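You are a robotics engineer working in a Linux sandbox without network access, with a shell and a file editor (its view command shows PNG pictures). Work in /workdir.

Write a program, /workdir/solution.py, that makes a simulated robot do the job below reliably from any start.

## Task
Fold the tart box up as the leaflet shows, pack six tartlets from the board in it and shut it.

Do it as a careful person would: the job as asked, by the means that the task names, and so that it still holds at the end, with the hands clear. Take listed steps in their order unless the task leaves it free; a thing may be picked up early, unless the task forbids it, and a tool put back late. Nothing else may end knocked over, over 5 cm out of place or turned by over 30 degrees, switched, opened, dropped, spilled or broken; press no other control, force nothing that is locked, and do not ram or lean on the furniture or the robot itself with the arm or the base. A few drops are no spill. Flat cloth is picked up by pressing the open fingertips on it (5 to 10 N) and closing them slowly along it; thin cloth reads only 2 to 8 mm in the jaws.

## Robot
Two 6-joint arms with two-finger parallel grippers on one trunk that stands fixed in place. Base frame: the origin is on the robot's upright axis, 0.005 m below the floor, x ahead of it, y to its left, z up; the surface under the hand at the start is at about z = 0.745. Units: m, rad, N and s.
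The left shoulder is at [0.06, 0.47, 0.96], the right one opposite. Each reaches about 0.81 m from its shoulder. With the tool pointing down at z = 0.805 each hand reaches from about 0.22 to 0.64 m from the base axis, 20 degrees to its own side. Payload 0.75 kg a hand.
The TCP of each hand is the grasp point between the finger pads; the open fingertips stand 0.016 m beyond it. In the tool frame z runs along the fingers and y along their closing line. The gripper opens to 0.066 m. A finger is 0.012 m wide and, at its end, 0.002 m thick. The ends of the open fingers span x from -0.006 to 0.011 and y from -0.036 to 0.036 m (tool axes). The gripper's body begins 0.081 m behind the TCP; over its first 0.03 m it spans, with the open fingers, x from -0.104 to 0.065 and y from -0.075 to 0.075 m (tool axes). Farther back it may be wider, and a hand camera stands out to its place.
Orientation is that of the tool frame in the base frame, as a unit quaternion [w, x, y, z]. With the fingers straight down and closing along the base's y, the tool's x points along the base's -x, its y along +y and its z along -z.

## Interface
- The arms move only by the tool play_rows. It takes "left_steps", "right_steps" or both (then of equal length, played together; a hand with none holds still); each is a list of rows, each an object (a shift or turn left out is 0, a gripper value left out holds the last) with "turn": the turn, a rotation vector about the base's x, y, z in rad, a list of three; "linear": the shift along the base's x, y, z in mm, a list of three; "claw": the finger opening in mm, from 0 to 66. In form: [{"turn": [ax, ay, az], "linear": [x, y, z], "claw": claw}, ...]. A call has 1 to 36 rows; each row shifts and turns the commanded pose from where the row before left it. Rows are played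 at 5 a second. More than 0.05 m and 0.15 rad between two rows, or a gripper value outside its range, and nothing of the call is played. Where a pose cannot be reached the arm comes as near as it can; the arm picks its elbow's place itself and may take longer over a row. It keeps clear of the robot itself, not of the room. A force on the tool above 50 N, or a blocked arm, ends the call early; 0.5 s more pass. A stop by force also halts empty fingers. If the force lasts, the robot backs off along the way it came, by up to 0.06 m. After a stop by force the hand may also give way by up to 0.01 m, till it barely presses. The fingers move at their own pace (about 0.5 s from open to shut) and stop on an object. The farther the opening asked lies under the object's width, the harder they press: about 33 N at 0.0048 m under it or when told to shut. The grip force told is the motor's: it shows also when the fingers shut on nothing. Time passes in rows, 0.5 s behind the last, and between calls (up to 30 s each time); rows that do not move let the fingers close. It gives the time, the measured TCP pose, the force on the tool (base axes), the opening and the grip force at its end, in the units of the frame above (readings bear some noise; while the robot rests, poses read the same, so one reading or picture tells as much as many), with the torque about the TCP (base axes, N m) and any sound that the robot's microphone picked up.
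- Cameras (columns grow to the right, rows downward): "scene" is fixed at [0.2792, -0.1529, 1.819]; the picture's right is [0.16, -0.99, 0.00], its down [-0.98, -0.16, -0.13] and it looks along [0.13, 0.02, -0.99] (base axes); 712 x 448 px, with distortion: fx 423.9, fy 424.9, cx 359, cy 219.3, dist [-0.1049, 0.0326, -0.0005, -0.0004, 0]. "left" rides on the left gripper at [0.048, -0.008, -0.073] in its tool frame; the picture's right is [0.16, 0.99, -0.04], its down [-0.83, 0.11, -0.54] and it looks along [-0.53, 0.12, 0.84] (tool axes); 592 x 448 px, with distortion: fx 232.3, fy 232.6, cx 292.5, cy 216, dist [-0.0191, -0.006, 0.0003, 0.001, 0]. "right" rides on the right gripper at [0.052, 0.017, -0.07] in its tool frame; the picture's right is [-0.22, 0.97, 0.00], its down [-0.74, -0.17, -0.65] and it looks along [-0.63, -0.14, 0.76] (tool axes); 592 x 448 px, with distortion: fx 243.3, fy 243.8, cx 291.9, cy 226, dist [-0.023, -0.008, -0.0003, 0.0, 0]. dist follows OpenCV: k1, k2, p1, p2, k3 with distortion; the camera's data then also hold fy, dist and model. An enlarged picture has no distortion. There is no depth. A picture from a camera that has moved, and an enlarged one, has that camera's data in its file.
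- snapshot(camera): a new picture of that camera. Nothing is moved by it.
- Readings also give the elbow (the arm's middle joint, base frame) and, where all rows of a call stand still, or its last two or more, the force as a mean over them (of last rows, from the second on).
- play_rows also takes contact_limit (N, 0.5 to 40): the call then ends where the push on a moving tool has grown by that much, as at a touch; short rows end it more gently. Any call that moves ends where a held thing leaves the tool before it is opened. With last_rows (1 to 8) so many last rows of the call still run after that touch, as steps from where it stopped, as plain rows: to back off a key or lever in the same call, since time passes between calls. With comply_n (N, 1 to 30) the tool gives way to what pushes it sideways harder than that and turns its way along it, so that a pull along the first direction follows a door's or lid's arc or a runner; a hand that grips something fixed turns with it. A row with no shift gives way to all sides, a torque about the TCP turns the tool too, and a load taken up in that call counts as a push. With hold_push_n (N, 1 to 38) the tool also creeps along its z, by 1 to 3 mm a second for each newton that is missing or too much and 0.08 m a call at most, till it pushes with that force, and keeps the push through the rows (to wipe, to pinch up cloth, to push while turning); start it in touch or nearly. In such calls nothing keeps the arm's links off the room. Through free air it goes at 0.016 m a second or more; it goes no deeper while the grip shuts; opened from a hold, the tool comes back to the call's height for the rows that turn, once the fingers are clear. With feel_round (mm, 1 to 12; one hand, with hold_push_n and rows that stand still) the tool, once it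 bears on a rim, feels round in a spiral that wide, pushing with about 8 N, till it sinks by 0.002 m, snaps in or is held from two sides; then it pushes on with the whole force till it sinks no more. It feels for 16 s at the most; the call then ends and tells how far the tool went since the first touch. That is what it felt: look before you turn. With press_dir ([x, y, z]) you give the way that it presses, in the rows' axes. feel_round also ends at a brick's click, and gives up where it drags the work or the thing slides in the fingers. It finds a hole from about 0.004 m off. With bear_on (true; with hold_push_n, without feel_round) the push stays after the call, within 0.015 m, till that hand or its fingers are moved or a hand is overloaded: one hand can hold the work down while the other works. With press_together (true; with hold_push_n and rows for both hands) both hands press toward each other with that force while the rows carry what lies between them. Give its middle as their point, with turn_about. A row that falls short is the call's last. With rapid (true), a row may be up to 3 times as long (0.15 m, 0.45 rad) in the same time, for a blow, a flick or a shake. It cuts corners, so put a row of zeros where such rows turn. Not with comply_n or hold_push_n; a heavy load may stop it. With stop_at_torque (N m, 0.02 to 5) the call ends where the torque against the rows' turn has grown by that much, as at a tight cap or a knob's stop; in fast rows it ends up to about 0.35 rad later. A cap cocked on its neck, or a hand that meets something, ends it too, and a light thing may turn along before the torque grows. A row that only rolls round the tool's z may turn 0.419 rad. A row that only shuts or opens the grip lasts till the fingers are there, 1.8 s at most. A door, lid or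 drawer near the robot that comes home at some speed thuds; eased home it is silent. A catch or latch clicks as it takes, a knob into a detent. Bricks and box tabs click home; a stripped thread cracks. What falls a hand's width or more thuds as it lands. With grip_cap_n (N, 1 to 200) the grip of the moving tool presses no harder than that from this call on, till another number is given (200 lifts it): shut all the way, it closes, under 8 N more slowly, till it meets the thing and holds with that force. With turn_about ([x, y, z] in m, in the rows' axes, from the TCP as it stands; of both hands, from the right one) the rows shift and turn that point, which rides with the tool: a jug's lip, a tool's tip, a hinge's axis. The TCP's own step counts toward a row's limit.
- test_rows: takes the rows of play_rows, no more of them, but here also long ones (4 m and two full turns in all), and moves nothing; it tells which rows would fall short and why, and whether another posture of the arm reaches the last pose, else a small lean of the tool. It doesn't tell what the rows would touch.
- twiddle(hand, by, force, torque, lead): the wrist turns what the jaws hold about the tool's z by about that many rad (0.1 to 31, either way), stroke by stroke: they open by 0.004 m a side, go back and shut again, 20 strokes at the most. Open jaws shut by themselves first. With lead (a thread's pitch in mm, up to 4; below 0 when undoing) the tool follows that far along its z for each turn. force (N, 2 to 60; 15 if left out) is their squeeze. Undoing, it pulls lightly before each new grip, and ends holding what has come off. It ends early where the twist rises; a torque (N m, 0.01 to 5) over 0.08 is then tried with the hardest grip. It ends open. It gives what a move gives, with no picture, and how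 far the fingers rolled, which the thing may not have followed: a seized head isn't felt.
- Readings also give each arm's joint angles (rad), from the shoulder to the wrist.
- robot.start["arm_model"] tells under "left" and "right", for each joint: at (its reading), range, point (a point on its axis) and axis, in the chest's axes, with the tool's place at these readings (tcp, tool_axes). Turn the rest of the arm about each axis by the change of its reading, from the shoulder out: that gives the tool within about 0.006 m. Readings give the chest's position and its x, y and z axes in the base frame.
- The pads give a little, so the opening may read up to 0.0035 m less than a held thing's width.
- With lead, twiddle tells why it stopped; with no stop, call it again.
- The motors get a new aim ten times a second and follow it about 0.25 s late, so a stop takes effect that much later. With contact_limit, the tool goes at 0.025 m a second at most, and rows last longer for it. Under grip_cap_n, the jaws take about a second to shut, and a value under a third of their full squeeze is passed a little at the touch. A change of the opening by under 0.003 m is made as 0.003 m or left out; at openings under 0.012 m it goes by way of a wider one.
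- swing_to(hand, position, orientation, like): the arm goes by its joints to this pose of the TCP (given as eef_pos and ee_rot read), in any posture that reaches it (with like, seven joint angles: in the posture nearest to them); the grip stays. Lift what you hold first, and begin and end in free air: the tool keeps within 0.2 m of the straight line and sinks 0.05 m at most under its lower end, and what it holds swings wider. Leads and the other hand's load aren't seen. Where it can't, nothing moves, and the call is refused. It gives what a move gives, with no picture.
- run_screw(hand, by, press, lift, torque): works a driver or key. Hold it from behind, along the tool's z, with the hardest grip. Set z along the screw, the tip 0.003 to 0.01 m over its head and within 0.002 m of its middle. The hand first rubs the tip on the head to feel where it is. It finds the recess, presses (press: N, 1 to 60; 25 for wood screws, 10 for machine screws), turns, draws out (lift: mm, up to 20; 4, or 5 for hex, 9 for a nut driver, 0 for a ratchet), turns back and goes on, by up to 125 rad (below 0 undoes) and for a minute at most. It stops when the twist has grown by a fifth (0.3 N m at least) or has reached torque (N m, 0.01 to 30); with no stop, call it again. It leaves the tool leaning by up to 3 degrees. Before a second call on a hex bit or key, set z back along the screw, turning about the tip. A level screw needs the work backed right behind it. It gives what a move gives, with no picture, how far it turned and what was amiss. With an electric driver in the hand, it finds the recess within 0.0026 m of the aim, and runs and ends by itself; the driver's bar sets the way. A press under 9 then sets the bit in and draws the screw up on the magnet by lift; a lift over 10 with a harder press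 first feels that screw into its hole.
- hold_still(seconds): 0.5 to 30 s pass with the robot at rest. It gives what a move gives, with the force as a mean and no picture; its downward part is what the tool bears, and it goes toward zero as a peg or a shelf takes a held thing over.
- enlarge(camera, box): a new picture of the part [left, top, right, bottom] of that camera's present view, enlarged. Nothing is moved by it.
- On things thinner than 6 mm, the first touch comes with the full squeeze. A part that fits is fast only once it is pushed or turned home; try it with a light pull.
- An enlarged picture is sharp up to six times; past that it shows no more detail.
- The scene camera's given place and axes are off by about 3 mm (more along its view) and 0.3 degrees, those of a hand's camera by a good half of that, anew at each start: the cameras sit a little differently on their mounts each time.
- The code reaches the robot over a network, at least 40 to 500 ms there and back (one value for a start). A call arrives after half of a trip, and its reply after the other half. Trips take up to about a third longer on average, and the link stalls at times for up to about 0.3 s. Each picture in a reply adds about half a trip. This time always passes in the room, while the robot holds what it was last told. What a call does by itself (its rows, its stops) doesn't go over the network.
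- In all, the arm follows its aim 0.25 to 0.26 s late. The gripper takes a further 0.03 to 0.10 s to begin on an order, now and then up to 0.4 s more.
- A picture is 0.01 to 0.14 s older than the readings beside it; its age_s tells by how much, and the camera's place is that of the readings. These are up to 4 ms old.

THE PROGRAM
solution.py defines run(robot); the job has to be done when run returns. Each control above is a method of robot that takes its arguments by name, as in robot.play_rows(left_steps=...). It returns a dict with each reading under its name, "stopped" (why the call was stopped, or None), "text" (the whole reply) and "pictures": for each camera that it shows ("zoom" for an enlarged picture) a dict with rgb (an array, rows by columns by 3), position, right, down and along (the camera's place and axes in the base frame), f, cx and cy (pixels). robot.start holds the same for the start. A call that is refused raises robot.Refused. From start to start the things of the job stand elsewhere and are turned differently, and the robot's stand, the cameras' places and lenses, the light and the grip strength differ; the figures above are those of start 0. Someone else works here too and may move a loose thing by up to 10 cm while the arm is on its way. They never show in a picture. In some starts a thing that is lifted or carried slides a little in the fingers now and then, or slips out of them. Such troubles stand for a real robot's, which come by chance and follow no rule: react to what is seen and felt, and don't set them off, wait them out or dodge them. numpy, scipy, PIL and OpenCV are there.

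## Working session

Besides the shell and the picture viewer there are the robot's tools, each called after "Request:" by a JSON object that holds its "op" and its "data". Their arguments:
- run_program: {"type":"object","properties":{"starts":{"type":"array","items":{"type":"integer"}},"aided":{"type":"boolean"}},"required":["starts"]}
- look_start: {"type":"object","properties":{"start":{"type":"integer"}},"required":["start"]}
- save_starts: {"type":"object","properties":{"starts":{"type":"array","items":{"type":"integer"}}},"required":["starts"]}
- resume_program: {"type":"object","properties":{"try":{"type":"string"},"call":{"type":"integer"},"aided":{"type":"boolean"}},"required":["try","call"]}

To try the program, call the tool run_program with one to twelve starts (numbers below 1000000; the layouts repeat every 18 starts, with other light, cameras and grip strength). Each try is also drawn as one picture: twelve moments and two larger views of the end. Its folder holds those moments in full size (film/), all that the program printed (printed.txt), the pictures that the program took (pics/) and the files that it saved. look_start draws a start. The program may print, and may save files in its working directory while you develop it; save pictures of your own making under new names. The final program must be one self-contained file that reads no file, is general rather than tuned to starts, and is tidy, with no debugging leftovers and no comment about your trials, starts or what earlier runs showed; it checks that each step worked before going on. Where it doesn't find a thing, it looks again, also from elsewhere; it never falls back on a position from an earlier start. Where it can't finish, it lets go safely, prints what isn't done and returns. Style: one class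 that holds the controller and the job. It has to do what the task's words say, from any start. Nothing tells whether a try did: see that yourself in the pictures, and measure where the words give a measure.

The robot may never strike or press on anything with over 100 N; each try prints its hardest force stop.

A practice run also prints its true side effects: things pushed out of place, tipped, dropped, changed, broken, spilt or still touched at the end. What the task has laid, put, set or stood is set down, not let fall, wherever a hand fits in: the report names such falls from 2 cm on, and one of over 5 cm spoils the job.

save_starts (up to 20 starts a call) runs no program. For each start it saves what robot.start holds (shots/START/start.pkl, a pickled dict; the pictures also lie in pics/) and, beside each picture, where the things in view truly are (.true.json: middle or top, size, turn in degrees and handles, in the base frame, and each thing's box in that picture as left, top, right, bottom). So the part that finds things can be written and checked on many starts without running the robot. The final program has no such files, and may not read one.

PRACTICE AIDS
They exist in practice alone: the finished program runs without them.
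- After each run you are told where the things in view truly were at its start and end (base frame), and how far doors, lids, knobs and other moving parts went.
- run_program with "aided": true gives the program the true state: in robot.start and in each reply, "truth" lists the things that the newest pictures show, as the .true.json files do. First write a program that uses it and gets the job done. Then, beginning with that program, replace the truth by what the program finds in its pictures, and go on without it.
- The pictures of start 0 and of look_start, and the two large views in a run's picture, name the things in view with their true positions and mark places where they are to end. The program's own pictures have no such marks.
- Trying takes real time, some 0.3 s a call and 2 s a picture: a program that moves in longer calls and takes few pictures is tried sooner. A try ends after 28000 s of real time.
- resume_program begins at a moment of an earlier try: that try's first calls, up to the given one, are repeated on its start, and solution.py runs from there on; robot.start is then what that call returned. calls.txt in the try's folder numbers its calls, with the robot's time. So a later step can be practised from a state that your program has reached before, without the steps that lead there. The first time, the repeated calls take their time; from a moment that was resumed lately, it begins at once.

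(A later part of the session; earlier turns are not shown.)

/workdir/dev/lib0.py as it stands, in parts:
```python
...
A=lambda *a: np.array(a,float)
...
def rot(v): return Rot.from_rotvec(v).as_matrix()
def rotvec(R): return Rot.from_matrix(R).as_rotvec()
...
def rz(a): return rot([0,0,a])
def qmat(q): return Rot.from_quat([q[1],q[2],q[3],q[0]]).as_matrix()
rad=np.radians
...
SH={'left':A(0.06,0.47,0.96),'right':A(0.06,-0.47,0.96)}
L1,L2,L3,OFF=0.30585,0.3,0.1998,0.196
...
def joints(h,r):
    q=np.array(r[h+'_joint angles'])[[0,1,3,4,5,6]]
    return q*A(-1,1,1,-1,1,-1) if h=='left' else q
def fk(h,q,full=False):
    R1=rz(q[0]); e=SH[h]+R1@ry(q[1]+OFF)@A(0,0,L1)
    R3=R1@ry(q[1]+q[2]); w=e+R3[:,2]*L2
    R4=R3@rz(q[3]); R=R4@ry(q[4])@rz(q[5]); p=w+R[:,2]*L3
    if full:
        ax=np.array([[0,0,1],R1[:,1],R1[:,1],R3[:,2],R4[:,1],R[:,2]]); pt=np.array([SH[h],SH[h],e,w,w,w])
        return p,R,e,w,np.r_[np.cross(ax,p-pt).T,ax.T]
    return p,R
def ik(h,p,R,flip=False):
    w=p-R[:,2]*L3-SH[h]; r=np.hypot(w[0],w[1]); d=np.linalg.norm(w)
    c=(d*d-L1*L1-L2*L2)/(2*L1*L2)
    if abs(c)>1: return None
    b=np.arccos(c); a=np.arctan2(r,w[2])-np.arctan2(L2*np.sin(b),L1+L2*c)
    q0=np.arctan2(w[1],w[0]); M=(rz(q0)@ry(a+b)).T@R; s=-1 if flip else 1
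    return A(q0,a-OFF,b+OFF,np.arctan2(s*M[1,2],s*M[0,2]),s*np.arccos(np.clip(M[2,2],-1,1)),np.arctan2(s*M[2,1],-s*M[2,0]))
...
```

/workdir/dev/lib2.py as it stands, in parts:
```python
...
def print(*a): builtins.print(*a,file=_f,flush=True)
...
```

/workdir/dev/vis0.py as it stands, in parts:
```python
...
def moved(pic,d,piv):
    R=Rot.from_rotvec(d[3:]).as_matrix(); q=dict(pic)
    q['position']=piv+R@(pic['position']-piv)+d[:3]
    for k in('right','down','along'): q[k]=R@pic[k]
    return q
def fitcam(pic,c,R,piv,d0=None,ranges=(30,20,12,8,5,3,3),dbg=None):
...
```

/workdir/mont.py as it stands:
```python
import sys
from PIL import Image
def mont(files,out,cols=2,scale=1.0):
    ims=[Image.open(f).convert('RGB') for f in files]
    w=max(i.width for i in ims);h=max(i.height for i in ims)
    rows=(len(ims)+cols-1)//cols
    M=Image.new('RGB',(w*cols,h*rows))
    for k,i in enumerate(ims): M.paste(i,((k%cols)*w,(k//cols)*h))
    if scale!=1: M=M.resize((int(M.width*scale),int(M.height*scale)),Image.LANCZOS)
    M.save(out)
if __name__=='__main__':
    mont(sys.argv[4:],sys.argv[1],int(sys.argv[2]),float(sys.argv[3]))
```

View /workdir/start0/pics/000_scene.png

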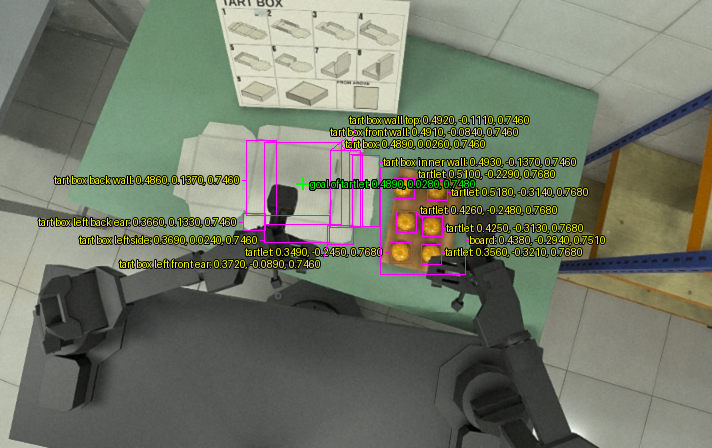

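```bash
cd /workdir && ls pics runs/014_start12 runs/014_start12/pics | head -80; cat dev/e4.py; cat runs/014_start12/out.txt | head -80
```

```text
pics:

runs/014_start12:
calls.txt
film
film.png
log.pkl
out.txt
pics
printed.txt
solution.py

runs/014_start12/pics:
000_left.json
000_left.png
000_right.json
000_right.png
000_scene.json
000_scene.png
003_scene.json
003_scene.png
004_zoom.json
004_zoom.png
009_left.json
009_left.png
013_left.json
013_left.png
018_left.json
018_left.png
023_left.json
023_left.png
028_left.json
028_left.png
033_left.json
033_left.png
038_left.json
038_left.png
043_left.json
043_left.png
048_left.json
048_left.png
052_left.json
052_left.png
057_left.json
057_left.png
062_left.json
062_left.png
067_left.json
067_left.png
072_left.json
072_left.png
077_left.json
077_left.png
082_left.json
082_left.png
086_left.json
086_left.png
092_left.json
092_left.png
097_left.json
097_left.png
101_left.json
101_left.png
106_left.json
106_left.png
111_left.json
111_left.png
116_left.json
116_left.png
120_left.json
120_left.png
125_left.json
125_left.png
129_left.json
129_left.png
134_left.json
134_left.png
139_left.json
139_left.png
143_left.json
def exp(g):
    rs=np.random.RandomState(1); W=g.W
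    g.dq={h:np.zeros(6) for h in SH}
    g.swing('left',A(.3,.7,1.0),DOWN); g.swing('right',A(.35,-.4,.95),DOWN)
    pic=g.snap('scene'); P=np.c_[OUT,0*OUT[:,0]]@g.R.T+g.c; uv=proj(pic,P); g.zoom('scene',np.r_[uv.min(0)-5,uv.max(0)+5])
    g.swing('left',A(.35,.25,.95),DOWN)
    for k in range(36):
        while True:
            tip=A(rs.uniform(-90,110),rs.uniform(-120,280),rs.uniform(50,110)); R=rot([rs.uniform(-.7,.5),rs.uniform(-.7,.7),0])@rz(rs.uniform(-3.1,3.1))@DOWN
            w=W(tip,R,66); q=ik('left',w['p']-w['R']@w['off'],w['R'])
            if q is None or q[4]<.35 or q[4]>2 or abs(q[5])>2.8 or q[2]<.6: continue
            al=R@A(-.6,.15,.78); cam=tip+R@A(50,-15,-90); hit=cam-al*cam[2]/al[2]
            if al[2]<-.5 and abs(hit[0])<130 and -150<hit[1]<300: break
        g.swing('left',w['p']-w['R']@w['off']+A(0,0,.07),w['R']); g.mv('view',left=[w,w]); g.snap('left')
        g.mv('up',left=[W(tip+A(0,0,70),R,66)],v=.035,quiet=True)
    for R in (DOWN,rz(np.pi/2)@DOWN,ry(-.6)@rz(np.pi/2)@DOWN):
      for y in (.1,.3):
        g.swing('left',A(.35,y,.95),R)
        for z in (.76,.82,.88):
            r=g.robot.test_rows(left_steps=[{'linear':[0,0,(z-.95)*1000]}]+[{'linear':[-6,0,0]}]*35)
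            print(y,z,r['text'][:200])
7 view: L(-53.1 19.2 72.7) e(-0.3 0.9 -1.1) F(1.6 -0.4 2.2) g66 box[0 0 1] y17 t0 
11 view: L(-49.9 232.0 50.2) e(-0.7 0.7 -1.5) F(0.3 -1.4 3.2) g66 
15 view: L(81.7 240.2 50.6) e(-3.5 2.3 -4.3) F(-2.1 -0.9 3.1) g66 
19 view: L(-69.7 48.4 104.7) e(0.7 -0.1 -2.8) F(0.1 -0.2 1.9) g66 
23 view: L(-34.9 197.2 52.6) e(-0.9 1.4 -3.7) F(-1.2 -0.2 2.1) g66 
27 view: L(-32.9 -70.1 50.7) e(-0.4 -2.0 -0.5) F(0.4 -0.7 1.6) g66 
31 view: L(9.0 -97.1 85.2) e(0.7 1.5 0.7) F(0.2 0.2 3.0) g66 
35 view: L(41.9 86.0 105.7) e(-0.9 0.0 -1.0) F(-0.4 -0.9 2.0) g66 
39 view: L(-65.7 205.6 75.7) e(-3.5 2.6 1.8) F(1.2 -0.4 2.6) g66 
43 view: L(60.3 169.2 99.2) e(0.2 -1.2 -3.8) F(0.6 -0.2 2.2) g66 
47 view: L(-68.7 261.2 80.2) e(-1.6 1.4 3.2) F(-0.2 -0.2 2.2) g66 
51 view: L(85.8 23.3 100.7) e(-1.4 0.3 -3.8) F(0.7 -0.4 3.1) g66 
55 view: L(-84.6 -108.2 49.0) e(1.5 1.3 -2.7) F(-0.7 0.1 2.4) g66 
59 view: L(19.7 217.1 58.7) e(-0.8 0.3 1.2) F(1.0 -0.9 2.6) g66 
63 view: L(29.3 108.0 66.5) e(-1.9 0.5 -2.6) F(0.8 -0.9 2.4) g66 
67 view: L(-51.1 136.4 83.1) e(0.2 0.6 1.6) F(-0.2 0.6 2.5) g66 
71 view: L(75.6 243.5 78.1) e(-3.3 1.4 0.5) F(0.6 -0.2 1.3) g66 
75 view: L(7.5 120.2 51.3) e(-0.4 0.6 0.4) F(0.3 -0.3 2.4) g66 
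79 view: L(-26.6 237.9 81.4) e(0.3 0.7 -3.2) F(0.8 -1.2 1.8) g66 
83 view: L(-80.0 49.4 90.1) e(-0.8 1.2 -0.7) F(0.2 -0.8 1.6) g66 
87 view: L(-33.9 114.7 94.4) e(-1.0 -0.0 -0.6) F(-0.2 -1.3 1.8) g66 
91 view: L(-12.2 7.0 87.8) e(-2.5 0.0 0.5) F(0.1 0.6 2.4) g66 
95 view: L(25.2 171.3 80.3) e(0.8 -2.0 -0.8) F(-0.6 -0.3 2.5) g66 
99 view: L(-43.3 224.0 76.6) e(-2.9 3.3 1.7) F(1.4 -0.4 3.2) g66 
103 view: L(11.0 72.2 58.3) e(-2.1 1.3 -0.9) F(0.7 -0.9 2.4) g66 
107 view: L(76.6 223.2 54.3) e(1.3 1.5 -1.6) F(0.1 -1.0 2.7) g66 
111 view: L(-30.8 -60.8 103.4) e(-0.9 1.9 -0.6) F(-0.1 -0.3 2.3) g66 
115 view: L(-58.1 177.8 51.3) e(-0.1 -0.5 -0.6) F(0.5 -1.5 2.5) g66 
119 view: L(50.5 -42.7 75.4) e(2.3 1.9 -1.1) F(1.3 -0.7 2.3) g66 
123 view: L(-51.3 203.0 60.0) e(-3.4 3.5 -7.7) F(0.2 -0.4 2.2) g66 
127 view: L(-85.0 163.2 78.1) e(-1.4 -0.6 0.2) F(0.4 0.4 3.0) g66 
131 view: L(-74.0 53.6 53.6) e(-0.2 2.1 -2.9) F(-1.3 0.7 1.4) g66 
135 view: L(63.4 16.0 100.0) e(0.2 -1.0 -0.8) F(1.4 -1.6 3.5) g66 
139 view: L(-84.3 183.4 72.3) e(0.3 1.4 -1.5) F(0.6 -0.4 3.9) g66 
143 view: L(99.4 243.1 95.6) e(-0.7 0.9 -2.1) F(0.4 -0.7 3.0) g66 
147 view: L(17.9 4.7 103.3) e(1.2 -1.2 -1.4) F(0.4 0.4 2.9) g66 
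0.1 0.76 left hand would fall short: row 21, 22, 23, 24, 25, 26, 27, 28, 29, 30, 31, 32, 33, 34, 35, 36 (row 21: the arm would meet the robot's body; short by 0.007 m and 0.0 rad; no clear posture reaches the 
0.1 0.82 left hand would fall short: row 28, 29, 30, 31, 32, 33, 34, 35, 36 (row 28: the arm would meet the robot's body; short by 0.005 m and 0.0 rad; no clear posture reaches the last pose from here)
0.1 0.88 every row is in reach
0.3 0.76 left hand would fall short: row 21, 22, 23, 24, 25, 26, 27, 28, 29, 30, 31, 32, 33, 34, 35, 36 (row 21: the arm would meet the robot's body; short by 0.007 m and 0.0 rad; no clear posture reaches the 
0.3 0.82 left hand would fall short: row 28, 29, 30, 31, 32, 33, 34, 35, 36 (row 28: the arm would meet the robot's body; short by 0.005 m and 0.0 rad; no clear posture reaches the last pose from here)
0.3 0.88 every row is in reach
0.1 0.76 left hand would fall short: row 18, 19, 20, 21, 22, 23, 24, 25, 26, 27, 28, 29, 30, 31, 32, 33, 34, 35, 36 (row 18: the arm would meet the robot's body; short by 0.005 m and 0.0 rad; no clear posture 
0.1 0.82 left hand would fall short: row 23, 24, 25, 26, 27, 28, 29, 30, 31, 32, 33, 34, 35, 36 (row 23: the arm would meet the robot's body; short by 0.008 m and 0.0 rad; no clear posture reaches the last pos
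0.1 0.88 every row is in reach
0.3 0.76 left hand would fall short: row 18, 19, 20, 21, 22, 23, 24, 25, 26, 27, 28, 29, 30, 31, 32, 33, 34, 35, 36 (row 18: the arm would meet the robot's body; short by 0.005 m and 0.0 rad; no clear posture 
0.3 0.82 left hand would fall short: row 23, 24, 25, 26, 27, 28, 29, 30, 31, 32, 33, 34, 35, 36 (row 23: the arm would meet the robot's body; short by 0.008 m and 0.0 rad; no clear posture reaches the last pos
0.3 0.88 every row is in reach
0.1 0.76 left hand would fall short: row 1, 2, 3, 4, 5, 6, 7, 8, 9, 10, 11, 12, 13, 14, 15, 16, 17, 18, 19, 20, 21, 22, 23, 24, 25, 26, 27, 28, 29, 30, 31, 32, 33, 34, 35, 36 (row 1: joint 6 at its end (1 is a
0.1 0.82 left hand would fall short: row 1, 2, 3, 4, 5, 6, 7, 8, 9, 10, 11, 12, 13, 14, 15, 16, 17, 18, 19, 20, 21, 22, 23, 24, 25, 26, 27, 28, 29, 30, 31, 32, 33, 34, 35, 36 (row 1: joint 6 at its end (1 is a
0.1 0.88 left hand would fall short: row 1, 2, 3, 4, 5, 6, 7, 8, 9, 10, 11, 12, 13, 14, 15, 16, 17, 18, 19, 20, 21, 22, 23, 24, 25, 26, 27, 28, 29, 30, 31, 32, 33, 34, 35, 36 (row 1: joint 6 at its end (1 is a
0.3 0.76 left hand would fall short: row 1, 2, 3, 4, 5, 6, 7, 8, 9, 10, 11, 12, 13, 14, 15, 16, 17, 18, 19, 20, 21, 22, 23, 24, 25, 26, 27, 28, 29, 30, 31, 32, 33, 34, 35, 36 (row 1: joint 6 at its end (1 is a
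0.3 0.82 left hand would fall short: row 1, 2, 3, 4, 5, 6, 7, 8, 9, 10, 11, 12, 13, 14, 15, 16, 17, 18, 19, 20, 21, 22, 23, 24, 25, 26, 27, 28, 29, 30, 31, 32, 33, 34, 35, 36 (row 1: joint 6 at its end (1 is a
0.3 0.88 left hand would fall short: row 1, 2, 3, 4, 5, 6, 7, 8, 9, 10, 11, 12, 13, 14, 15, 16, 17, 18, 19, 20, 21, 22, 23, 24, 25, 26, 27, 28, 29, 30, 31, 32, 33, 34, 35, 36 (row 1: joint 6 at its end (1 is a
```

```bash
cd /workdir && ls runs/001_start0/pics runs/001_start0; cat runs/013_start0/printed.txt | head -30
```

```text
runs/001_start0:
calls.txt
film
film.png
pics
printed.txt
solution.py

runs/001_start0/pics:
000_left.json
000_left.png
000_right.json
000_right.png
000_scene.json
000_scene.png
001_zoom.json
001_zoom.png
002_zoom.json
002_zoom.png
003_zoom.json
003_zoom.png
004_zoom.json
004_zoom.png
005_zoom.json
005_zoom.png
006_zoom.json
006_zoom.png
007_zoom.json
007_zoom.png
008_zoom.json
008_zoom.png
```

```bash
cd /workdir && python3 mont.py /tmp/m.png 2 1 runs/001_start0/pics/00[1-4]_zoom.png
```

```text
(no output)
```

View /tmp/m.png

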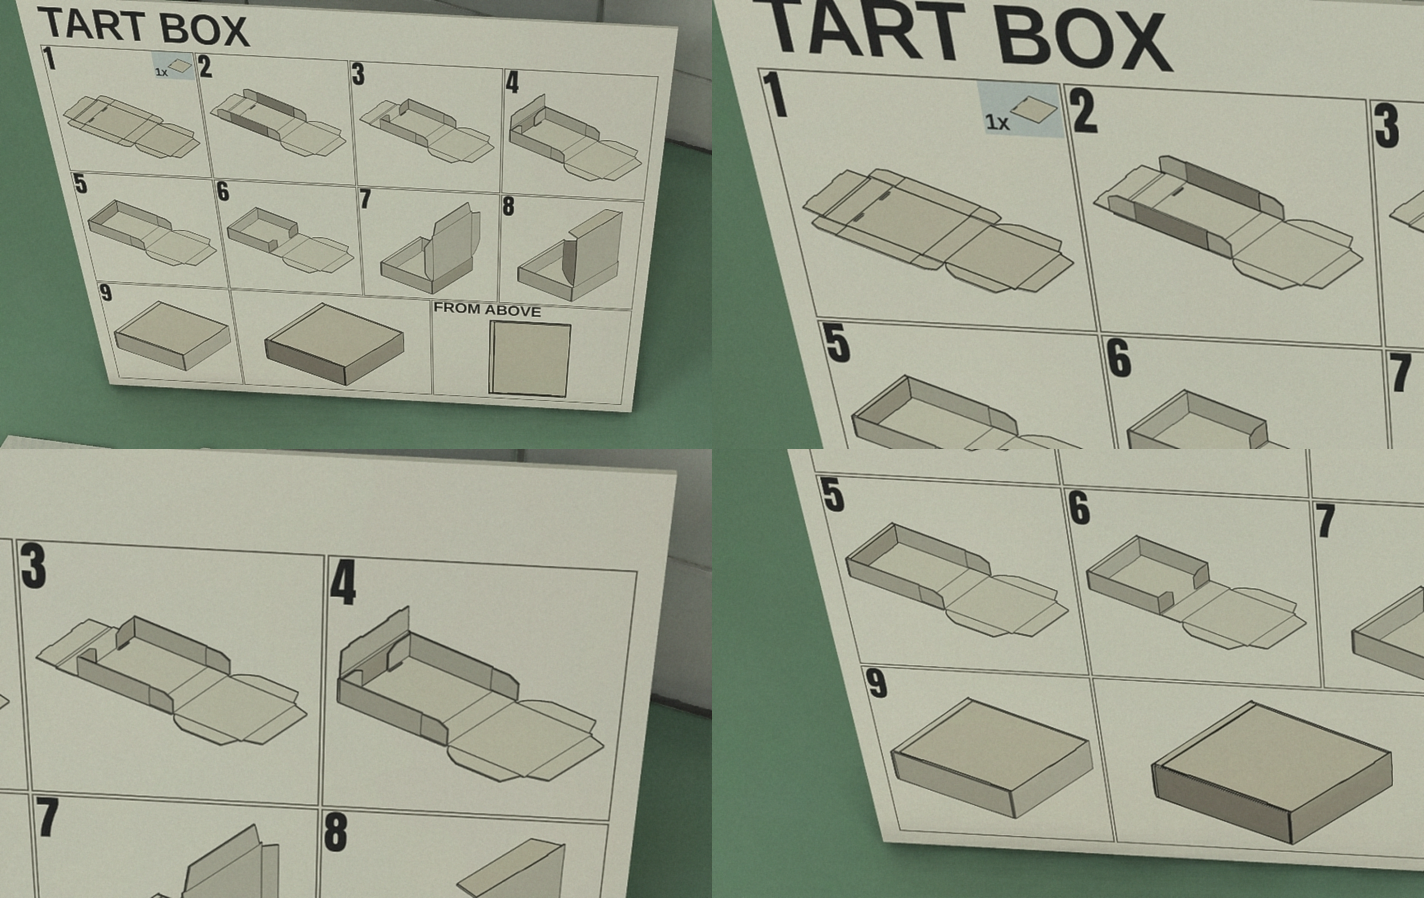

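```bash
cd /workdir && cat > /tmp/cal1.py <<'EOF'
exec(open('dev/lib0.py').read()); exec(open('dev/vis0.py').read())
log=pickle.load(open('runs/014_start12/log.pkl','rb'))
b=None; views=[]; last=None
for d in log:
    for t in d.get('truth',[]):
        if t['name']=='tart box' and b is None: b=t
    if 'time' in d: last=d
    if 'left' in d['pictures'] and d['tag']!='start': views.append((last,d['pictures']['left']))
print(b); print({k:v for k,v in views[0][1].items() if k!='rgb'})
c=np.array(b['centre']); c[2]=b['foot_top_z'][0]; R=rz(rad(b['yaw']))
out=[];dbg=[]
for r,pic in views:
    pic={k:(np.array(v) if isinstance(v,list) else v) for k,v in pic.items()}
    p=np.array(r['left_eef_pos']); Rt=qmat(r['left_ee_rot'])
    d,n,m=fitcam(pic,c,R,p,dbg=dbg)
    q=joints('left',r)
    print(np.round(d[:3]*1000,1),np.round(np.degrees(d[3:]),2),n,round(m,2),np.round(q,2), np.round((pic['position']-p)@Rt*1000,1))
    out.append((r,pic,d,n,m))
pickle.dump((c,R,out),open('/tmp/cal.pkl','wb'))
im=np.vstack([np.hstack(dbg[i*6:i*6+6]) for i in range(6)]); cv2.imwrite('/tmp/m.png',cv2.resize(im[...,::-1],None,fx=.5,fy=.5,interpolation=cv2.INTER_AREA))
EOF
python3 /tmp/cal1.py
```

```text
{'name': 'tart box', 'centre': [0.401, 0.203, 0.748], 'size': [0.193, 0.173, 0.003], 'yaw': 17.0, 'tilt': 0, 'foot_top_z': [0.747, 0.75]}
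{'position': array([0.347 , 0.1585, 0.9095]), 'right': array([-0.9768, -0.1783, -0.1188]), 'down': array([-0.213 ,  0.7478,  0.6288]), 'along': array([-0.0232,  0.6395, -0.7684]), 'f': 181.9, 'cx': 298.1, 'cy': 218.5, 'fy': 182.3, 'dist': array([-0.052 ,  0.0193, -0.0001, -0.0006,  0.    ]), 'model': 'radial', 'age_s': 0.032}
[ 4.7  4.7 -1.9] [ 3.99 -0.39 -3.35] 164 0.2 [-0.78  0.28  2.01  0.11  0.76 -2.3 ] [ 49.4 -19.2 -72.2]
[ 5.5  5.  -0.4] [ 3.55  1.06 -3.78] 75 0.07 [-0.39  0.    2.54  0.28  0.59 -1.28] [ 49.4 -19.2 -72.2]
[  6.  -20.3   2.2] [-0.78 -0.79 -5.51] 263 0.03 [ 0.35  0.29  2.52 -1.77  0.66 -0.64] [ 48.9 -19.3 -71.7]
[ 0.2  7.  -2.9] [ 3.71  0.56 -3.83] 162 0.03 [-0.6   0.26  1.93 -0.28  1.09  0.39] [ 49.3 -19.2 -72. ]
[-3.6  3.6  0.2] [ 2.09  2.15 -4.53] 148 0.05 [-0.07  0.4   2.08 -0.37  1.19  1.14] [ 49.7 -19.  -72.2]
[7.8 3.3 3.3] [ 3.93 -2.03 -2.2 ] 99 0.06 [-0.99  0.63  1.56  0.5   1.01 -0.11] [ 49.4 -19.2 -71.7]
[-6.1 -2.7 -7.3] [ 3.06  0.58 -4.55] 194 0.23 [-0.58  0.52  1.68 -0.67  0.72 -1.66] [ 49.2 -19.4 -72.1]
[-0.9  5.1 -1. ] [ 3.81  1.41 -3.47] 178 0.22 [-0.3   0.61  1.43 -0.3   1.59  1.72] [ 49.2 -19.3 -72.2]
[-6.6 -0.   0.4] [ 0.8   2.2  -4.98] 194 0.23 [ 0.12  0.3   2.28 -0.62  1.21  1.18] [ 49.4 -19.3 -71.8]
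[0.2 4.8 0.3] [ 3.5   1.97 -3.32] 204 0.03 [-0.18  0.43  1.7  -0.12  1.35  0.51] [ 49.4 -19.3 -72.2]
[ 3.7  5.7 -1.7] [ 3.35  1.64 -3.7 ] 282 0.23 [-0.26 -0.26  2.68  0.11  0.62  0.99] [ 49.3 -19.4 -72. ]
[11.5 -1.5  5.6] [ 4.13 -1.83 -2.01] 174 0.24 [-0.75  0.4   1.9   0.95  0.77  1.88] [ 49.3 -18.9 -71.9]
[-7.3  3.  -5.2] [ 2.76  0.56 -4.9 ] 123 0.18 [-0.66  0.68  1.58 -0.79  1.01 -0.72] [ 49.5 -19.1 -71.7]
[-3.3 -4.  -3.2] [ 1.17  2.38 -4.79] 113 0.23 [ 0.09  0.19  2.3  -0.56  0.78 -2.69] [ 49.3 -19.1 -71.8]
[6.3 6.  4.9] [ 4.27  0.14 -2.78] 138 0.01 [-0.56  0.6   1.59  0.23  1.41 -0.2 ] [ 49.4 -19.5 -72.1]
[13.5  4.1  6.1] [ 4.03 -1.38 -3.  ] 175 0.02 [-0.88  0.24  2.17  0.53  1.08  1.18] [ 49.4 -19.6 -71.9]
[-1.3  2.5  1. ] [ 2.9   2.53 -3.59] 210 0.04 [ 0.05  0.46  1.76 -0.15  1.33  1.15] [ 49.5 -19.  -72.1]
[ 4.3  3.6 -1.8] [ 3.73  0.97 -3.77] 99 0.2 [-0.48  0.25  2.16  0.11  0.68 -2.77] [ 49.4 -19.2 -71.9]
[-5.4 -2.6 -0.2] [ 0.93  2.44 -4.92] 78 0.03 [ 0.23  0.22  2.27 -0.55  1.13 -0.4 ] [ 49.3 -19.2 -71.7]
[14.3 -1.3  9.7] [ 3.13 -2.91 -2.65] 205 0.22 [-1.19  0.44  1.96  0.75  1.27  1.41] [ 49.4 -19.1 -72.1]
[3.8 6.8 2.3] [ 4.1   0.59 -3.43] 106 0.2 [-0.52  0.43  1.77 -0.03  1.43 -2.02] [ 49.3 -19.5 -72.2]
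[-3.4  4.2 -3.1] [ 3.32  1.08 -4.26] 187 0.23 [-0.4   0.65  1.49 -0.55  1.45 -1.6 ] [ 49.6 -19.2 -71.9]
[4.2 5.7 1.3] [ 3.97  1.1  -3.23] 100 0.23 [-0.37  0.31  1.96  0.13  1.1  -0.53] [ 49.5 -19.4 -72.1]
[11.   5.1  1.1] [ 4.13 -0.14 -3.22] 234 0.03 [-0.55 -0.16  2.67  0.66  0.51  1.06] [ 49.4 -19.3 -71.7]
[ 2.2  4.3 -1.3] [ 3.89  0.73 -3.5 ] 134 0.06 [-0.52  0.4   1.88 -0.02  0.95 -1.76] [ 49.4 -19.3 -71.9]
[0.8 2.6 1.2] [ 3.19  2.25 -3.63] 94 0.04 [-0.07  0.46  1.82 -0.03  1.16 -1.03] [ 49.3 -19.2 -72. ]
[-2.1  5.1 -3.5] [ 4.01  0.29 -3.61] 203 0.23 [-0.56  0.8   1.14 -0.51  1.63 -1.62] [ 49.  -19.4 -71.9]
[-4.1  1.9 -0.2] [ 1.45  2.09 -4.76] 87 0.04 [-0.09  0.32  2.22 -0.49  1.05 -1.24] [ 49.6 -19.  -72.2]
[-2.3  4.2 -3.4] [ 4.46  0.54 -2.78] 122 0.04 [-0.45  1.11  0.64 -0.47  1.9   1.05] [ 49.4 -19.2 -71.9]
[-3.9 -9.3  0.1] [-0.65  1.51 -5.36] 93 0.06 [ 0.21  0.14  2.58 -1.    0.82 -1.36] [ 49.2 -19.  -72. ]
[14.4  3.7  6.3] [ 3.78 -1.72 -3.2 ] 219 0.22 [-0.98  0.2   2.3   0.56  1.07 -0.22] [ 49.4 -19.  -72. ]
[ 0.9  6.6 -0.7] [ 3.35  0.79 -4.14] 126 0.21 [-0.57  0.47  1.85 -0.3   1.18 -1.92] [ 49.6 -19.2 -71.9]
[-2.5  2.9 -3.8] [ 3.76  1.33 -3.53] 166 0.04 [-0.34  0.66  1.33 -0.42  1.43 -1.3 ] [ 49.4 -19.4 -72.2]
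[7.6 7.3 1.2] [ 3.89  0.09 -3.58] 150 0.2 [-0.65  0.03  2.4   0.22  0.85 -0.8 ] [ 49.7 -19.1 -72.2]
[13.   1.6  6.9] [ 4.39 -0.13 -2.57] 179 0.22 [-0.37  0.2   2.23  0.94  0.8   0.76] [ 49.6 -19.4 -72.1]
[-0.1  1.2 -5.4] [ 3.92  0.47 -3.57] 104 0.23 [-0.57  0.29  1.9  -0.15  0.71 -0.85] [ 49.2 -19.3 -72.1]
```

View /tmp/m.png

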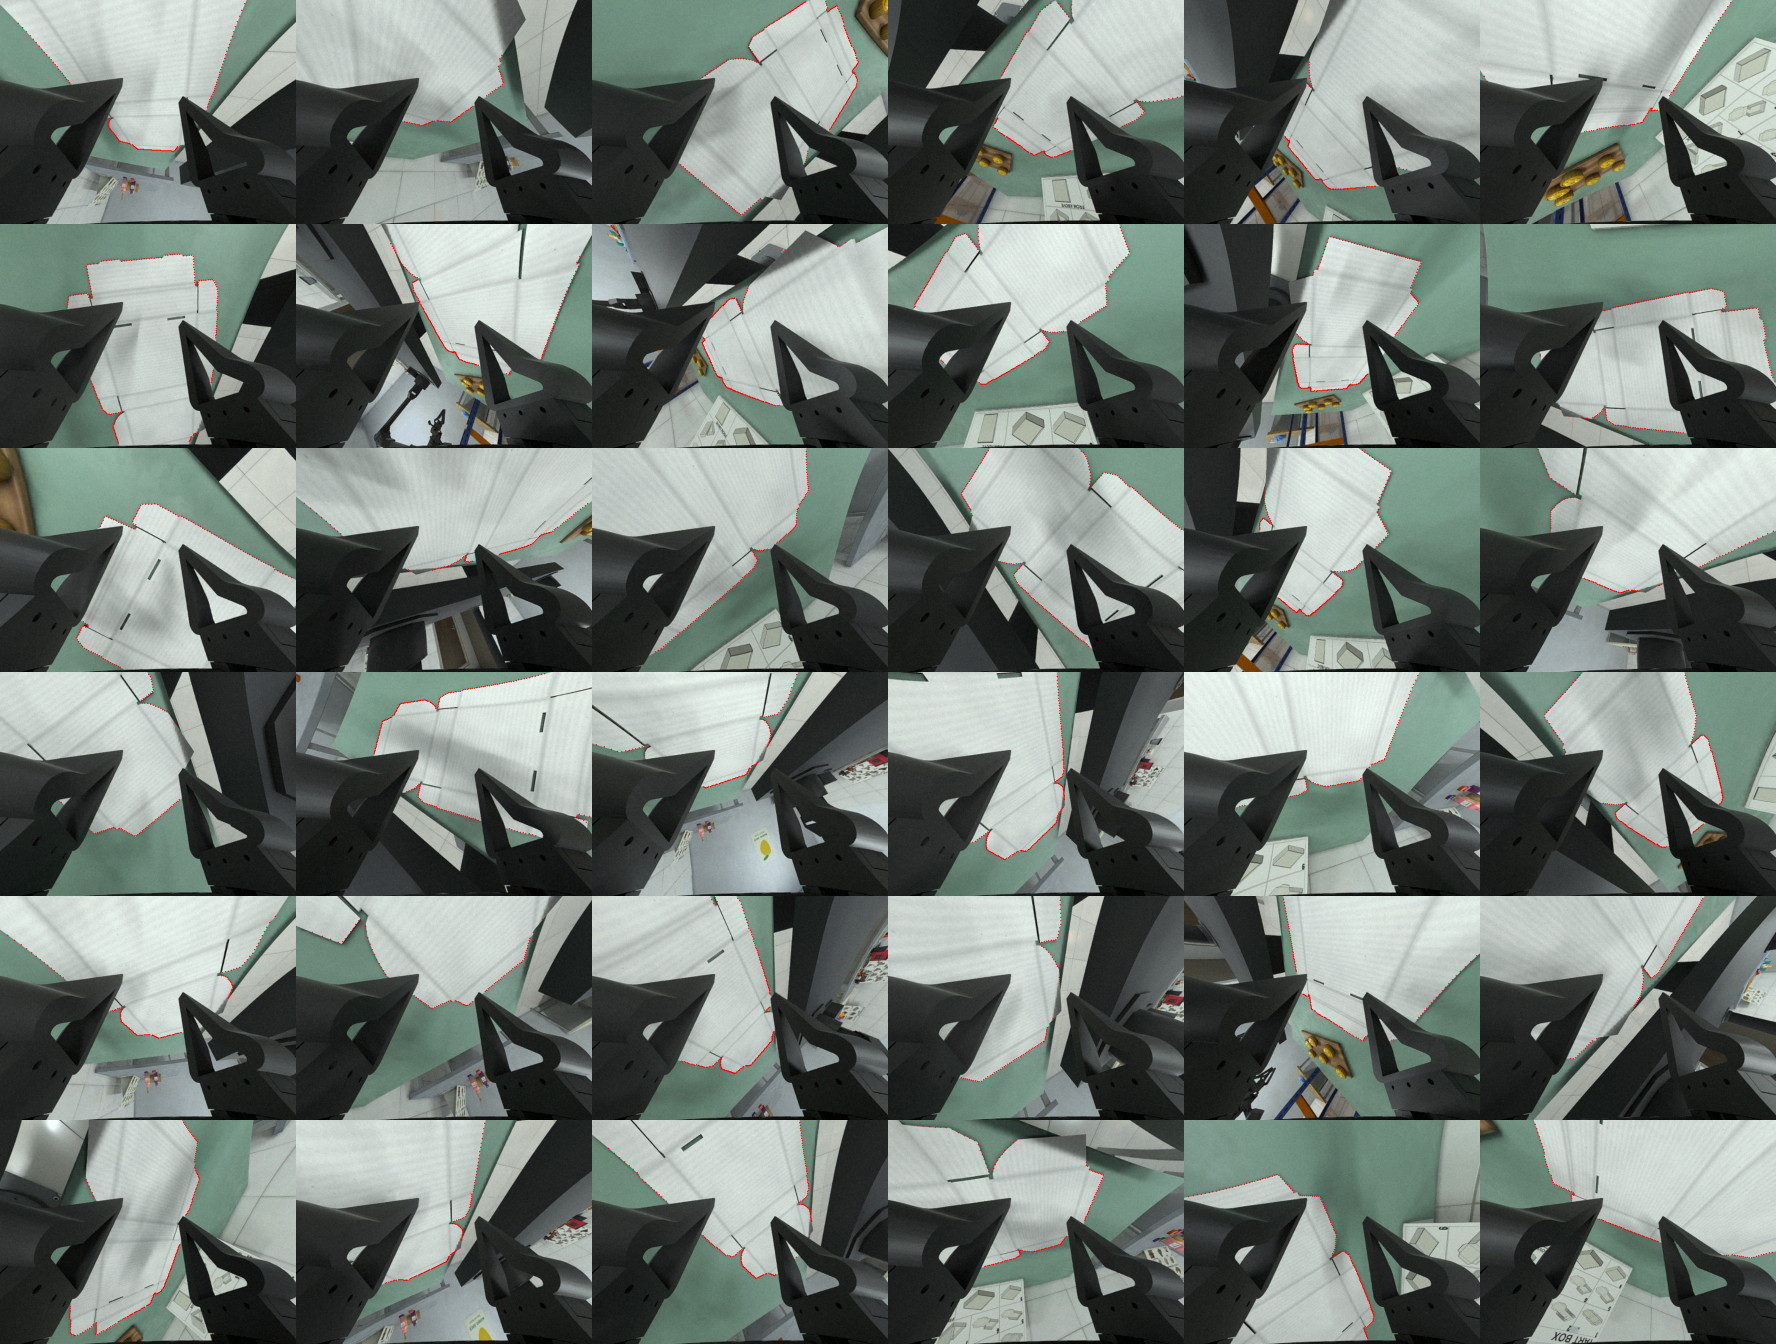

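```bash
cd /workdir && cat > /tmp/cal2.py <<'EOF'
exec(open('dev/lib0.py').read()); exec(open('dev/vis0.py').read())
from scipy.optimize import least_squares
c,R,out=pickle.load(open('/tmp/cal.pkl','rb'))
h='left'
D=[]
for r,pic,d,n,m in out:
    p=np.array(r['left_eef_pos']); Rt=qmat(r['left_ee_rot']); q=joints(h,r)
    t=moved(pic,d,p); Ct=np.c_[t['right'],t['down'],t['along']]; C0=np.c_[pic['right'],pic['down'],pic['along']]
    D.append([q,t['position'],Ct,pic['position'],C0,p,Rt])
mp=np.mean([(x[3]-x[5])@x[6] for x in D],0); mR=Rot.from_matrix([x[6].T@x[4] for x in D]).mean().as_matrix()
# motor angles from the camera pose (more digits)
for x in D:
    Rt=x[4]@mR.T; p=x[3]-Rt@mp; q=ik(h,p,Rt); x.append(q)
print('q diff',np.std([x[0]-x[7] for x in D],0)*1000,np.mean([x[0]-x[7] for x in D],0)*1000)
def tq(q):
    p,R,e,w,J=fk(h,q,True); t=lambda d: np.cross(d,A(0,0,-1))@J[3:]
    return t((e-SH[h])/L1),t((w-e)/L2),t(R[:,2]),t(R[:,0])
E=[]
for x in D:
    Rt=x[2]@mR.T; p=x[1]-Rt@mp; q=ik(h,p,Rt); E.append(q-x[7]); a,b,cc,_=tq(x[7])
    print(np.round(np.degrees(q-x[7]),2),np.round(x[7],2),np.round([a[1],b[2],cc[3],cc[4]],2))
def fit(model,n,name,use=7):
    def res(v):
        o=[]
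        for x in D:
            q=x[use]; p,Rt=fk(h,q+model(q,v[10:]))
            Cp=p+Rt@(mp+v[:3]); C=Rt@rot(v[3:6])@mR
            Rz=rz(v[9]); P=c+Rz@(x[1]-c)+v[6:9]; Ct=Rz@x[2]
            # compare at the tcp
            Rm=Ct@(rot(v[3:6])@mR).T; pm=P-Rm@(mp+v[:3])
            o.append(np.r_[(pm-p)*1000,rotvec(Rm@Rt.T)*200])
        return np.r_[np.ravel(o),v[:3]/.002*.3,v[3:6]/.003*.3,v[6:9]/.003*.3,v[9]/.01*.3,v[10:]/.05*.3]
    s=least_squares(res,np.zeros(10+n),loss='soft_l1',f_scale=.7)
    r=res(s.x)[:6*len(D)].reshape(-1,6)
    print(name,'rms',r.std(0).round(2),'med',np.median(abs(r),0).round(2),'\n  mount',(s.x[:3]*1000).round(1),np.degrees(s.x[3:6]).round(2),'box',(s.x[6:9]*1000).round(1),np.degrees(s.x[9]).round(2),'\n  par',np.degrees(s.x[10:]).round(2))
    return r
fit(lambda q,v:v,6,'const')
def m2(q,v):
    a,b,c_,d=tq(q); return v[:6]+A(0,v[6]*(a[1]*13+b[1]*9+c_[1]*3)/13,v[7]*(b[2]+.3*c_[2]),v[8]*c_[3],v[9]*c_[4],0)
r=fit(m2,10,'flex')
def m3(q,v): return v[:6]+v[6:12]*q
fit(m3,12,'scale')
def m4(q,v): return m2(q,v)+v[10:16]*np.sin(q)+v[16:22]*np.cos(q)
r=fit(m4,22,'flex+harm')
def m5(q,v):
    a,b,c_,d=tq(q); return m2(q,v)+A(0,0,0,v[10]*np.tanh(c_[3]/.05),v[11]*np.tanh(c_[4]/.05),v[12]*np.tanh(d[5]/.05))
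r=fit(m5,13,'flex+play')
print(r.round(1))
EOF
python3 /tmp/cal2.py
```

```text
q diff [0.6656 0.825  0.6773 0.9298 1.0064 0.904 ] [-0.1435  0.0643  0.0725  0.3487  0.2284  0.1212]
[-0.48  1.4  -1.7   3.67  2.8   0.76] [-0.78  0.28  2.01  0.11  0.76 -2.3 ] [ 0.46  0.75 -0.06  0.09]
[-0.76  1.76 -1.7   4.03  2.39  0.09] [-0.39  0.    2.54  0.28  0.59 -1.28] [ 0.2   0.56 -0.09 -0.02]
[-2.75  0.97 -2.05  3.35  1.74 -1.4 ] [ 0.35  0.29  2.52 -1.77  0.66 -0.64] [ 0.47  0.33  0.2  -0.63]
[-0.78  1.44 -1.75  3.91  3.02  0.18] [-0.6   0.26  1.93 -0.28  1.09  0.39] [ 0.44  0.81  0.2  -0.15]
[-1.55  1.19 -1.79  3.75  2.88 -0.66] [-0.07  0.4   2.08 -0.37  1.19  1.14] [ 0.56  0.62  0.21 -0.52]
[-0.45  1.06 -1.46  3.77  2.62  0.75] [-0.99  0.63  1.56  0.5   1.01 -0.11] [ 0.73  0.82 -0.33 -0.1 ]
[-1.01  1.68 -2.6   4.41  3.47 -0.76] [-0.58  0.52  1.68 -0.67  0.72 -1.66] [0.66 0.81 0.33 0.1 ]
[-1.23  1.66 -2.56  3.85  3.44 -0.34] [-0.3   0.61  1.43 -0.3   1.59  1.72] [ 0.72  0.89  0.26 -0.47]
[-1.88  1.12 -1.67  3.43  2.67 -0.84] [ 0.12  0.3   2.28 -0.62  1.21  1.18] [ 0.48  0.54  0.29 -0.63]
[-1.21  1.59 -2.27  3.74  3.28 -0.11] [-0.18  0.43  1.7  -0.12  1.35  0.51] [ 0.59  0.85  0.1  -0.34]
[-0.62  2.28 -1.6   3.9   1.78  0.33] [-0.26 -0.26  2.68  0.11  0.62  0.99] [-0.07  0.67 -0.04  0.11]
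[-0.38  1.53 -2.25  3.34  2.55  1.34] [-0.75  0.4   1.9   0.95  0.77  1.88] [ 0.56  0.75 -0.42 -0.15]
[-0.88  1.45 -2.56  4.39  3.75 -0.9 ] [-0.66  0.68  1.58 -0.79  1.01 -0.72] [ 0.77  0.77  0.47 -0.25]
[-1.77  1.65 -2.07  3.86  2.73 -0.93] [ 0.09  0.19  2.3  -0.56  0.79 -2.69] [ 0.37  0.61  0.23 -0.2 ]
[-0.79  1.29 -1.99  3.98  3.11  0.43] [-0.56  0.6   1.59  0.23  1.41 -0.2 ] [ 0.71  0.82 -0.18 -0.44]
[-0.04  1.22 -1.49  4.24  2.49  0.85] [-0.88  0.24  2.17  0.53  1.08  1.18] [ 0.42  0.67 -0.3  -0.38]
[-1.6   1.32 -2.08  3.71  3.14 -0.58] [ 0.05  0.46  1.76 -0.15  1.33  1.15] [ 0.61  0.8   0.12 -0.39]
[-0.7   1.7  -2.17  3.7   3.06  0.63] [-0.49  0.25  2.16  0.11  0.68 -2.77] [ 0.43  0.67 -0.05  0.05]
[-2.2   1.17 -1.73  3.43  2.65 -0.98] [ 0.23  0.22  2.27 -0.55  1.12 -0.4 ] [ 0.4   0.61  0.28 -0.49]
[ 0.15  0.77 -1.07  4.43  2.17  0.89] [-1.19  0.44  1.96  0.75  1.27  1.41] [ 0.6   0.68 -0.44 -0.56]
[-1.07  1.38 -1.94  4.02  3.12  0.03] [-0.52  0.43  1.77 -0.03  1.43 -2.03] [ 0.58  0.81  0.03 -0.47]
[-1.22  1.64 -2.74  3.89  3.56 -0.67] [-0.4   0.65  1.49 -0.55  1.45 -1.6 ] [ 0.75  0.84  0.44 -0.45]
[-1.02  1.53 -1.93  3.9   2.91  0.09] [-0.37  0.31  1.96  0.13  1.1  -0.53] [ 0.48  0.77 -0.09 -0.22]
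[ 0.22  2.04 -1.75  4.11  1.9   0.9 ] [-0.55 -0.16  2.67  0.66  0.51  1.06] [ 0.04  0.59 -0.18  0.02]
[-0.96  1.51 -2.09  3.89  3.15  0.08] [-0.51  0.4   1.88 -0.02  0.95 -1.76] [ 0.56  0.76  0.01 -0.08]
[-1.54  1.45 -2.25  3.77  3.3  -0.34] [-0.07  0.46  1.82 -0.03  1.16 -1.03] [ 0.61  0.76  0.02 -0.29]
[-1.14  1.88 -3.27  3.82  3.91 -0.69] [-0.56  0.8   1.14 -0.51  1.63 -1.62] [ 0.84  0.93  0.46 -0.41]
[-1.5   1.29 -1.95  3.66  2.97 -0.6 ] [-0.09  0.32  2.23 -0.49  1.05 -1.24] [ 0.49  0.56  0.23 -0.47]
[-1.17  3.43 -6.4   3.41  5.35 -1.49] [-0.45  1.11  0.64 -0.47  1.9   1.05] [ 0.96  0.99  0.43 -0.45]
[-2.37  1.42 -2.07  3.47  2.55 -1.33] [ 0.21  0.14  2.58 -1.    0.82 -1.36] [ 0.33  0.41  0.25 -0.52]
[ 0.12  1.09 -1.13  4.48  2.29  0.67] [-0.98  0.19  2.3   0.56  1.07 -0.22] [ 0.38  0.61 -0.28 -0.45]
[-0.89  1.39 -2.19  3.99  3.38 -0.12] [-0.57  0.47  1.85 -0.3   1.17 -1.92] [ 0.62  0.73  0.2  -0.36]
[-1.24  1.92 -3.1   3.81  3.75 -0.6 ] [-0.34  0.66  1.33 -0.42  1.43 -1.3 ] [ 0.76  0.91  0.37 -0.29]
[-0.35  1.47 -1.41  4.07  2.35  0.55] [-0.66  0.03  2.4   0.22  0.85 -0.8 ] [ 0.22  0.65 -0.11 -0.15]
[-0.7   1.58 -2.22  3.49  2.77  0.93] [-0.37  0.2   2.23  0.93  0.8   0.76] [ 0.39  0.65 -0.38 -0.27]
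[-0.95  1.65 -2.02  3.88  2.94  0.13] [-0.57  0.29  1.9  -0.15  0.71 -0.85] [0.46 0.82 0.08 0.24]
const rms [0.35 0.31 0.28 0.27 0.3  0.19] med [0.17 0.25 0.2  0.28 0.2  0.13] 
  mount [ 0.6 -0.2  2.1] [ 0.02 -0.03 -0.  ] box [-7.5  2.8 -0.4] 0.34 
  par [-1.04  0.17 -0.14  3.71  2.56 -0.24]
flex rms [0.35 0.29 0.26 0.28 0.27 0.19] med [0.22 0.26 0.18 0.27 0.21 0.13] 
  mount [ 0.6 -0.2  2.3] [ 0.02 -0.02 -0.  ] box [-7.7  2.9 -0.7] 0.33 
  par [-1.04  0.16 -0.24  3.72  2.57 -0.23 -0.    0.2   0.06  0.14]
scale rms [0.35 0.3  0.27 0.27 0.27 0.2 ] med [0.22 0.26 0.16 0.26 0.21 0.13] 
  mount [ 0.6 -0.2  2. ] [ 0.02 -0.03 -0.  ] box [-7.8  3.  -0.3] 0.33 
  par [-1.03  0.15  0.24  3.73  2.71 -0.23  0.01 -0.11 -0.15  0.   -0.17  0.  ]
flex+harm rms [0.35 0.29 0.26 0.29 0.27 0.18] med [0.24 0.22 0.14 0.25 0.2  0.14] 
  mount [ 0.6 -0.2  2.1] [ 0.02 -0.02 -0.  ] box [-7.7  2.9 -0.4] 0.33 
  par [-0.95  0.22 -0.05  3.7   2.6  -0.24  0.22 -0.06  0.12  0.11  0.03 -0.41  0.05  0.05 -0.09  0.   -0.1  -0.17  0.11  0.03  0.06  0.  ]
flex+play rms [0.35 0.27 0.26 0.28 0.27 0.18] med [0.21 0.23 0.19 0.24 0.23 0.11] 
  mount [ 0.6 -0.2  2.3] [ 0.02 -0.02 -0.  ] box [-7.7  2.9 -0.7] 0.33 
  par [-1.04  0.17 -0.24  3.73  2.56 -0.24 -0.01  0.2   0.25  0.25 -0.06 -0.05  0.01]
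[[-0.5  0.4 -0.   0.   0.1  0. ]
 [-0.1  0.3 -0.1  0.2 -0.3  0.2]
 [ 0.2 -0.2  0.4  0.7 -0.7 -0. ]
 [ 0.3 -0.1 -0.1  0.1 -0.2 -0. ]
 [-0.2 -0.4 -0.4  0.5 -0.5  0.2]
 [-0.7  0.2 -0.1  0.2 -0.1  0.1]
 [ 0.1 -0.1 -0.1  0.2 -0.3  0. ]
 [-0.1 -0.5 -0.2  0.2 -0.3 -0.1]
 [-0.1 -0.2 -0.4  0.3 -0.2  0.3]
 [ 0.5  0.2 -0.  -0.   0.  -0.1]
 [ 0.4  0.2  0.   0.1 -0.4  0. ]
 [-0.  -0.1 -0.3  0.7  0.1  0.1]
 [ 0.8  0.4  0.3  0.3  0.3  0.1]
 [ 0.1  0.4 -0.2  0.3 -0.3  0.3]
 [-0.2  0.3 -0.   0.1  0.1  0.1]
 [-0.3 -0.1 -0.2  0.7  0.2  0.1]
 [ 0.2 -0.3  0.5  0.6 -0.6  0.1]
 [ 0.1  0.3 -0.2  0.2  0.2 -0.2]
 [-0.1 -0.1  0.2  0.2 -0.3 -0.1]
 [-0.2  0.4 -0.2  0.8  0.3  0.3]
 [-0.9 -0.3  0.3  0.4 -0.1 -0.3]
 [ 0.3 -0.2  0.1 -0.   0.   0. ]
 [ 0.1 -0.1 -0.3  0.2 -0.2 -0. ]
 [ 0.2  0.2 -0.   0.5  0.2 -0. ]
 [-0.2 -0.   0.1  0.2 -0.3  0. ]
 [ 0.2 -0.2  0.5  0.3 -0.3 -0.3]
 [-0.2 -0.5  0.4  0.   0.   0. ]
 [ 0.   0.2  0.  -0.3 -0.3  0.4]
 [-0.7 -0.3 -0.3  0.4 -0.2  0.3]
 [ 0.3  0.3  0.1 -0.2  0.2  0.2]
 [-0.5  0.3 -0.3  0.9  0.2  0.3]
 [ 0.4 -0.2  0.5 -0.1 -0.   0.2]
 [ 0.3  0.  -0.  -0.1  0.1  0.1]
 [-0.3  0.2 -0.1  0.1 -0.  -0. ]
 [ 0.2 -0.3  0.5  0.8  0.2  0.1]
 [ 0.2 -0.2 -0.2  0.4 -0.7 -0.2]]
```

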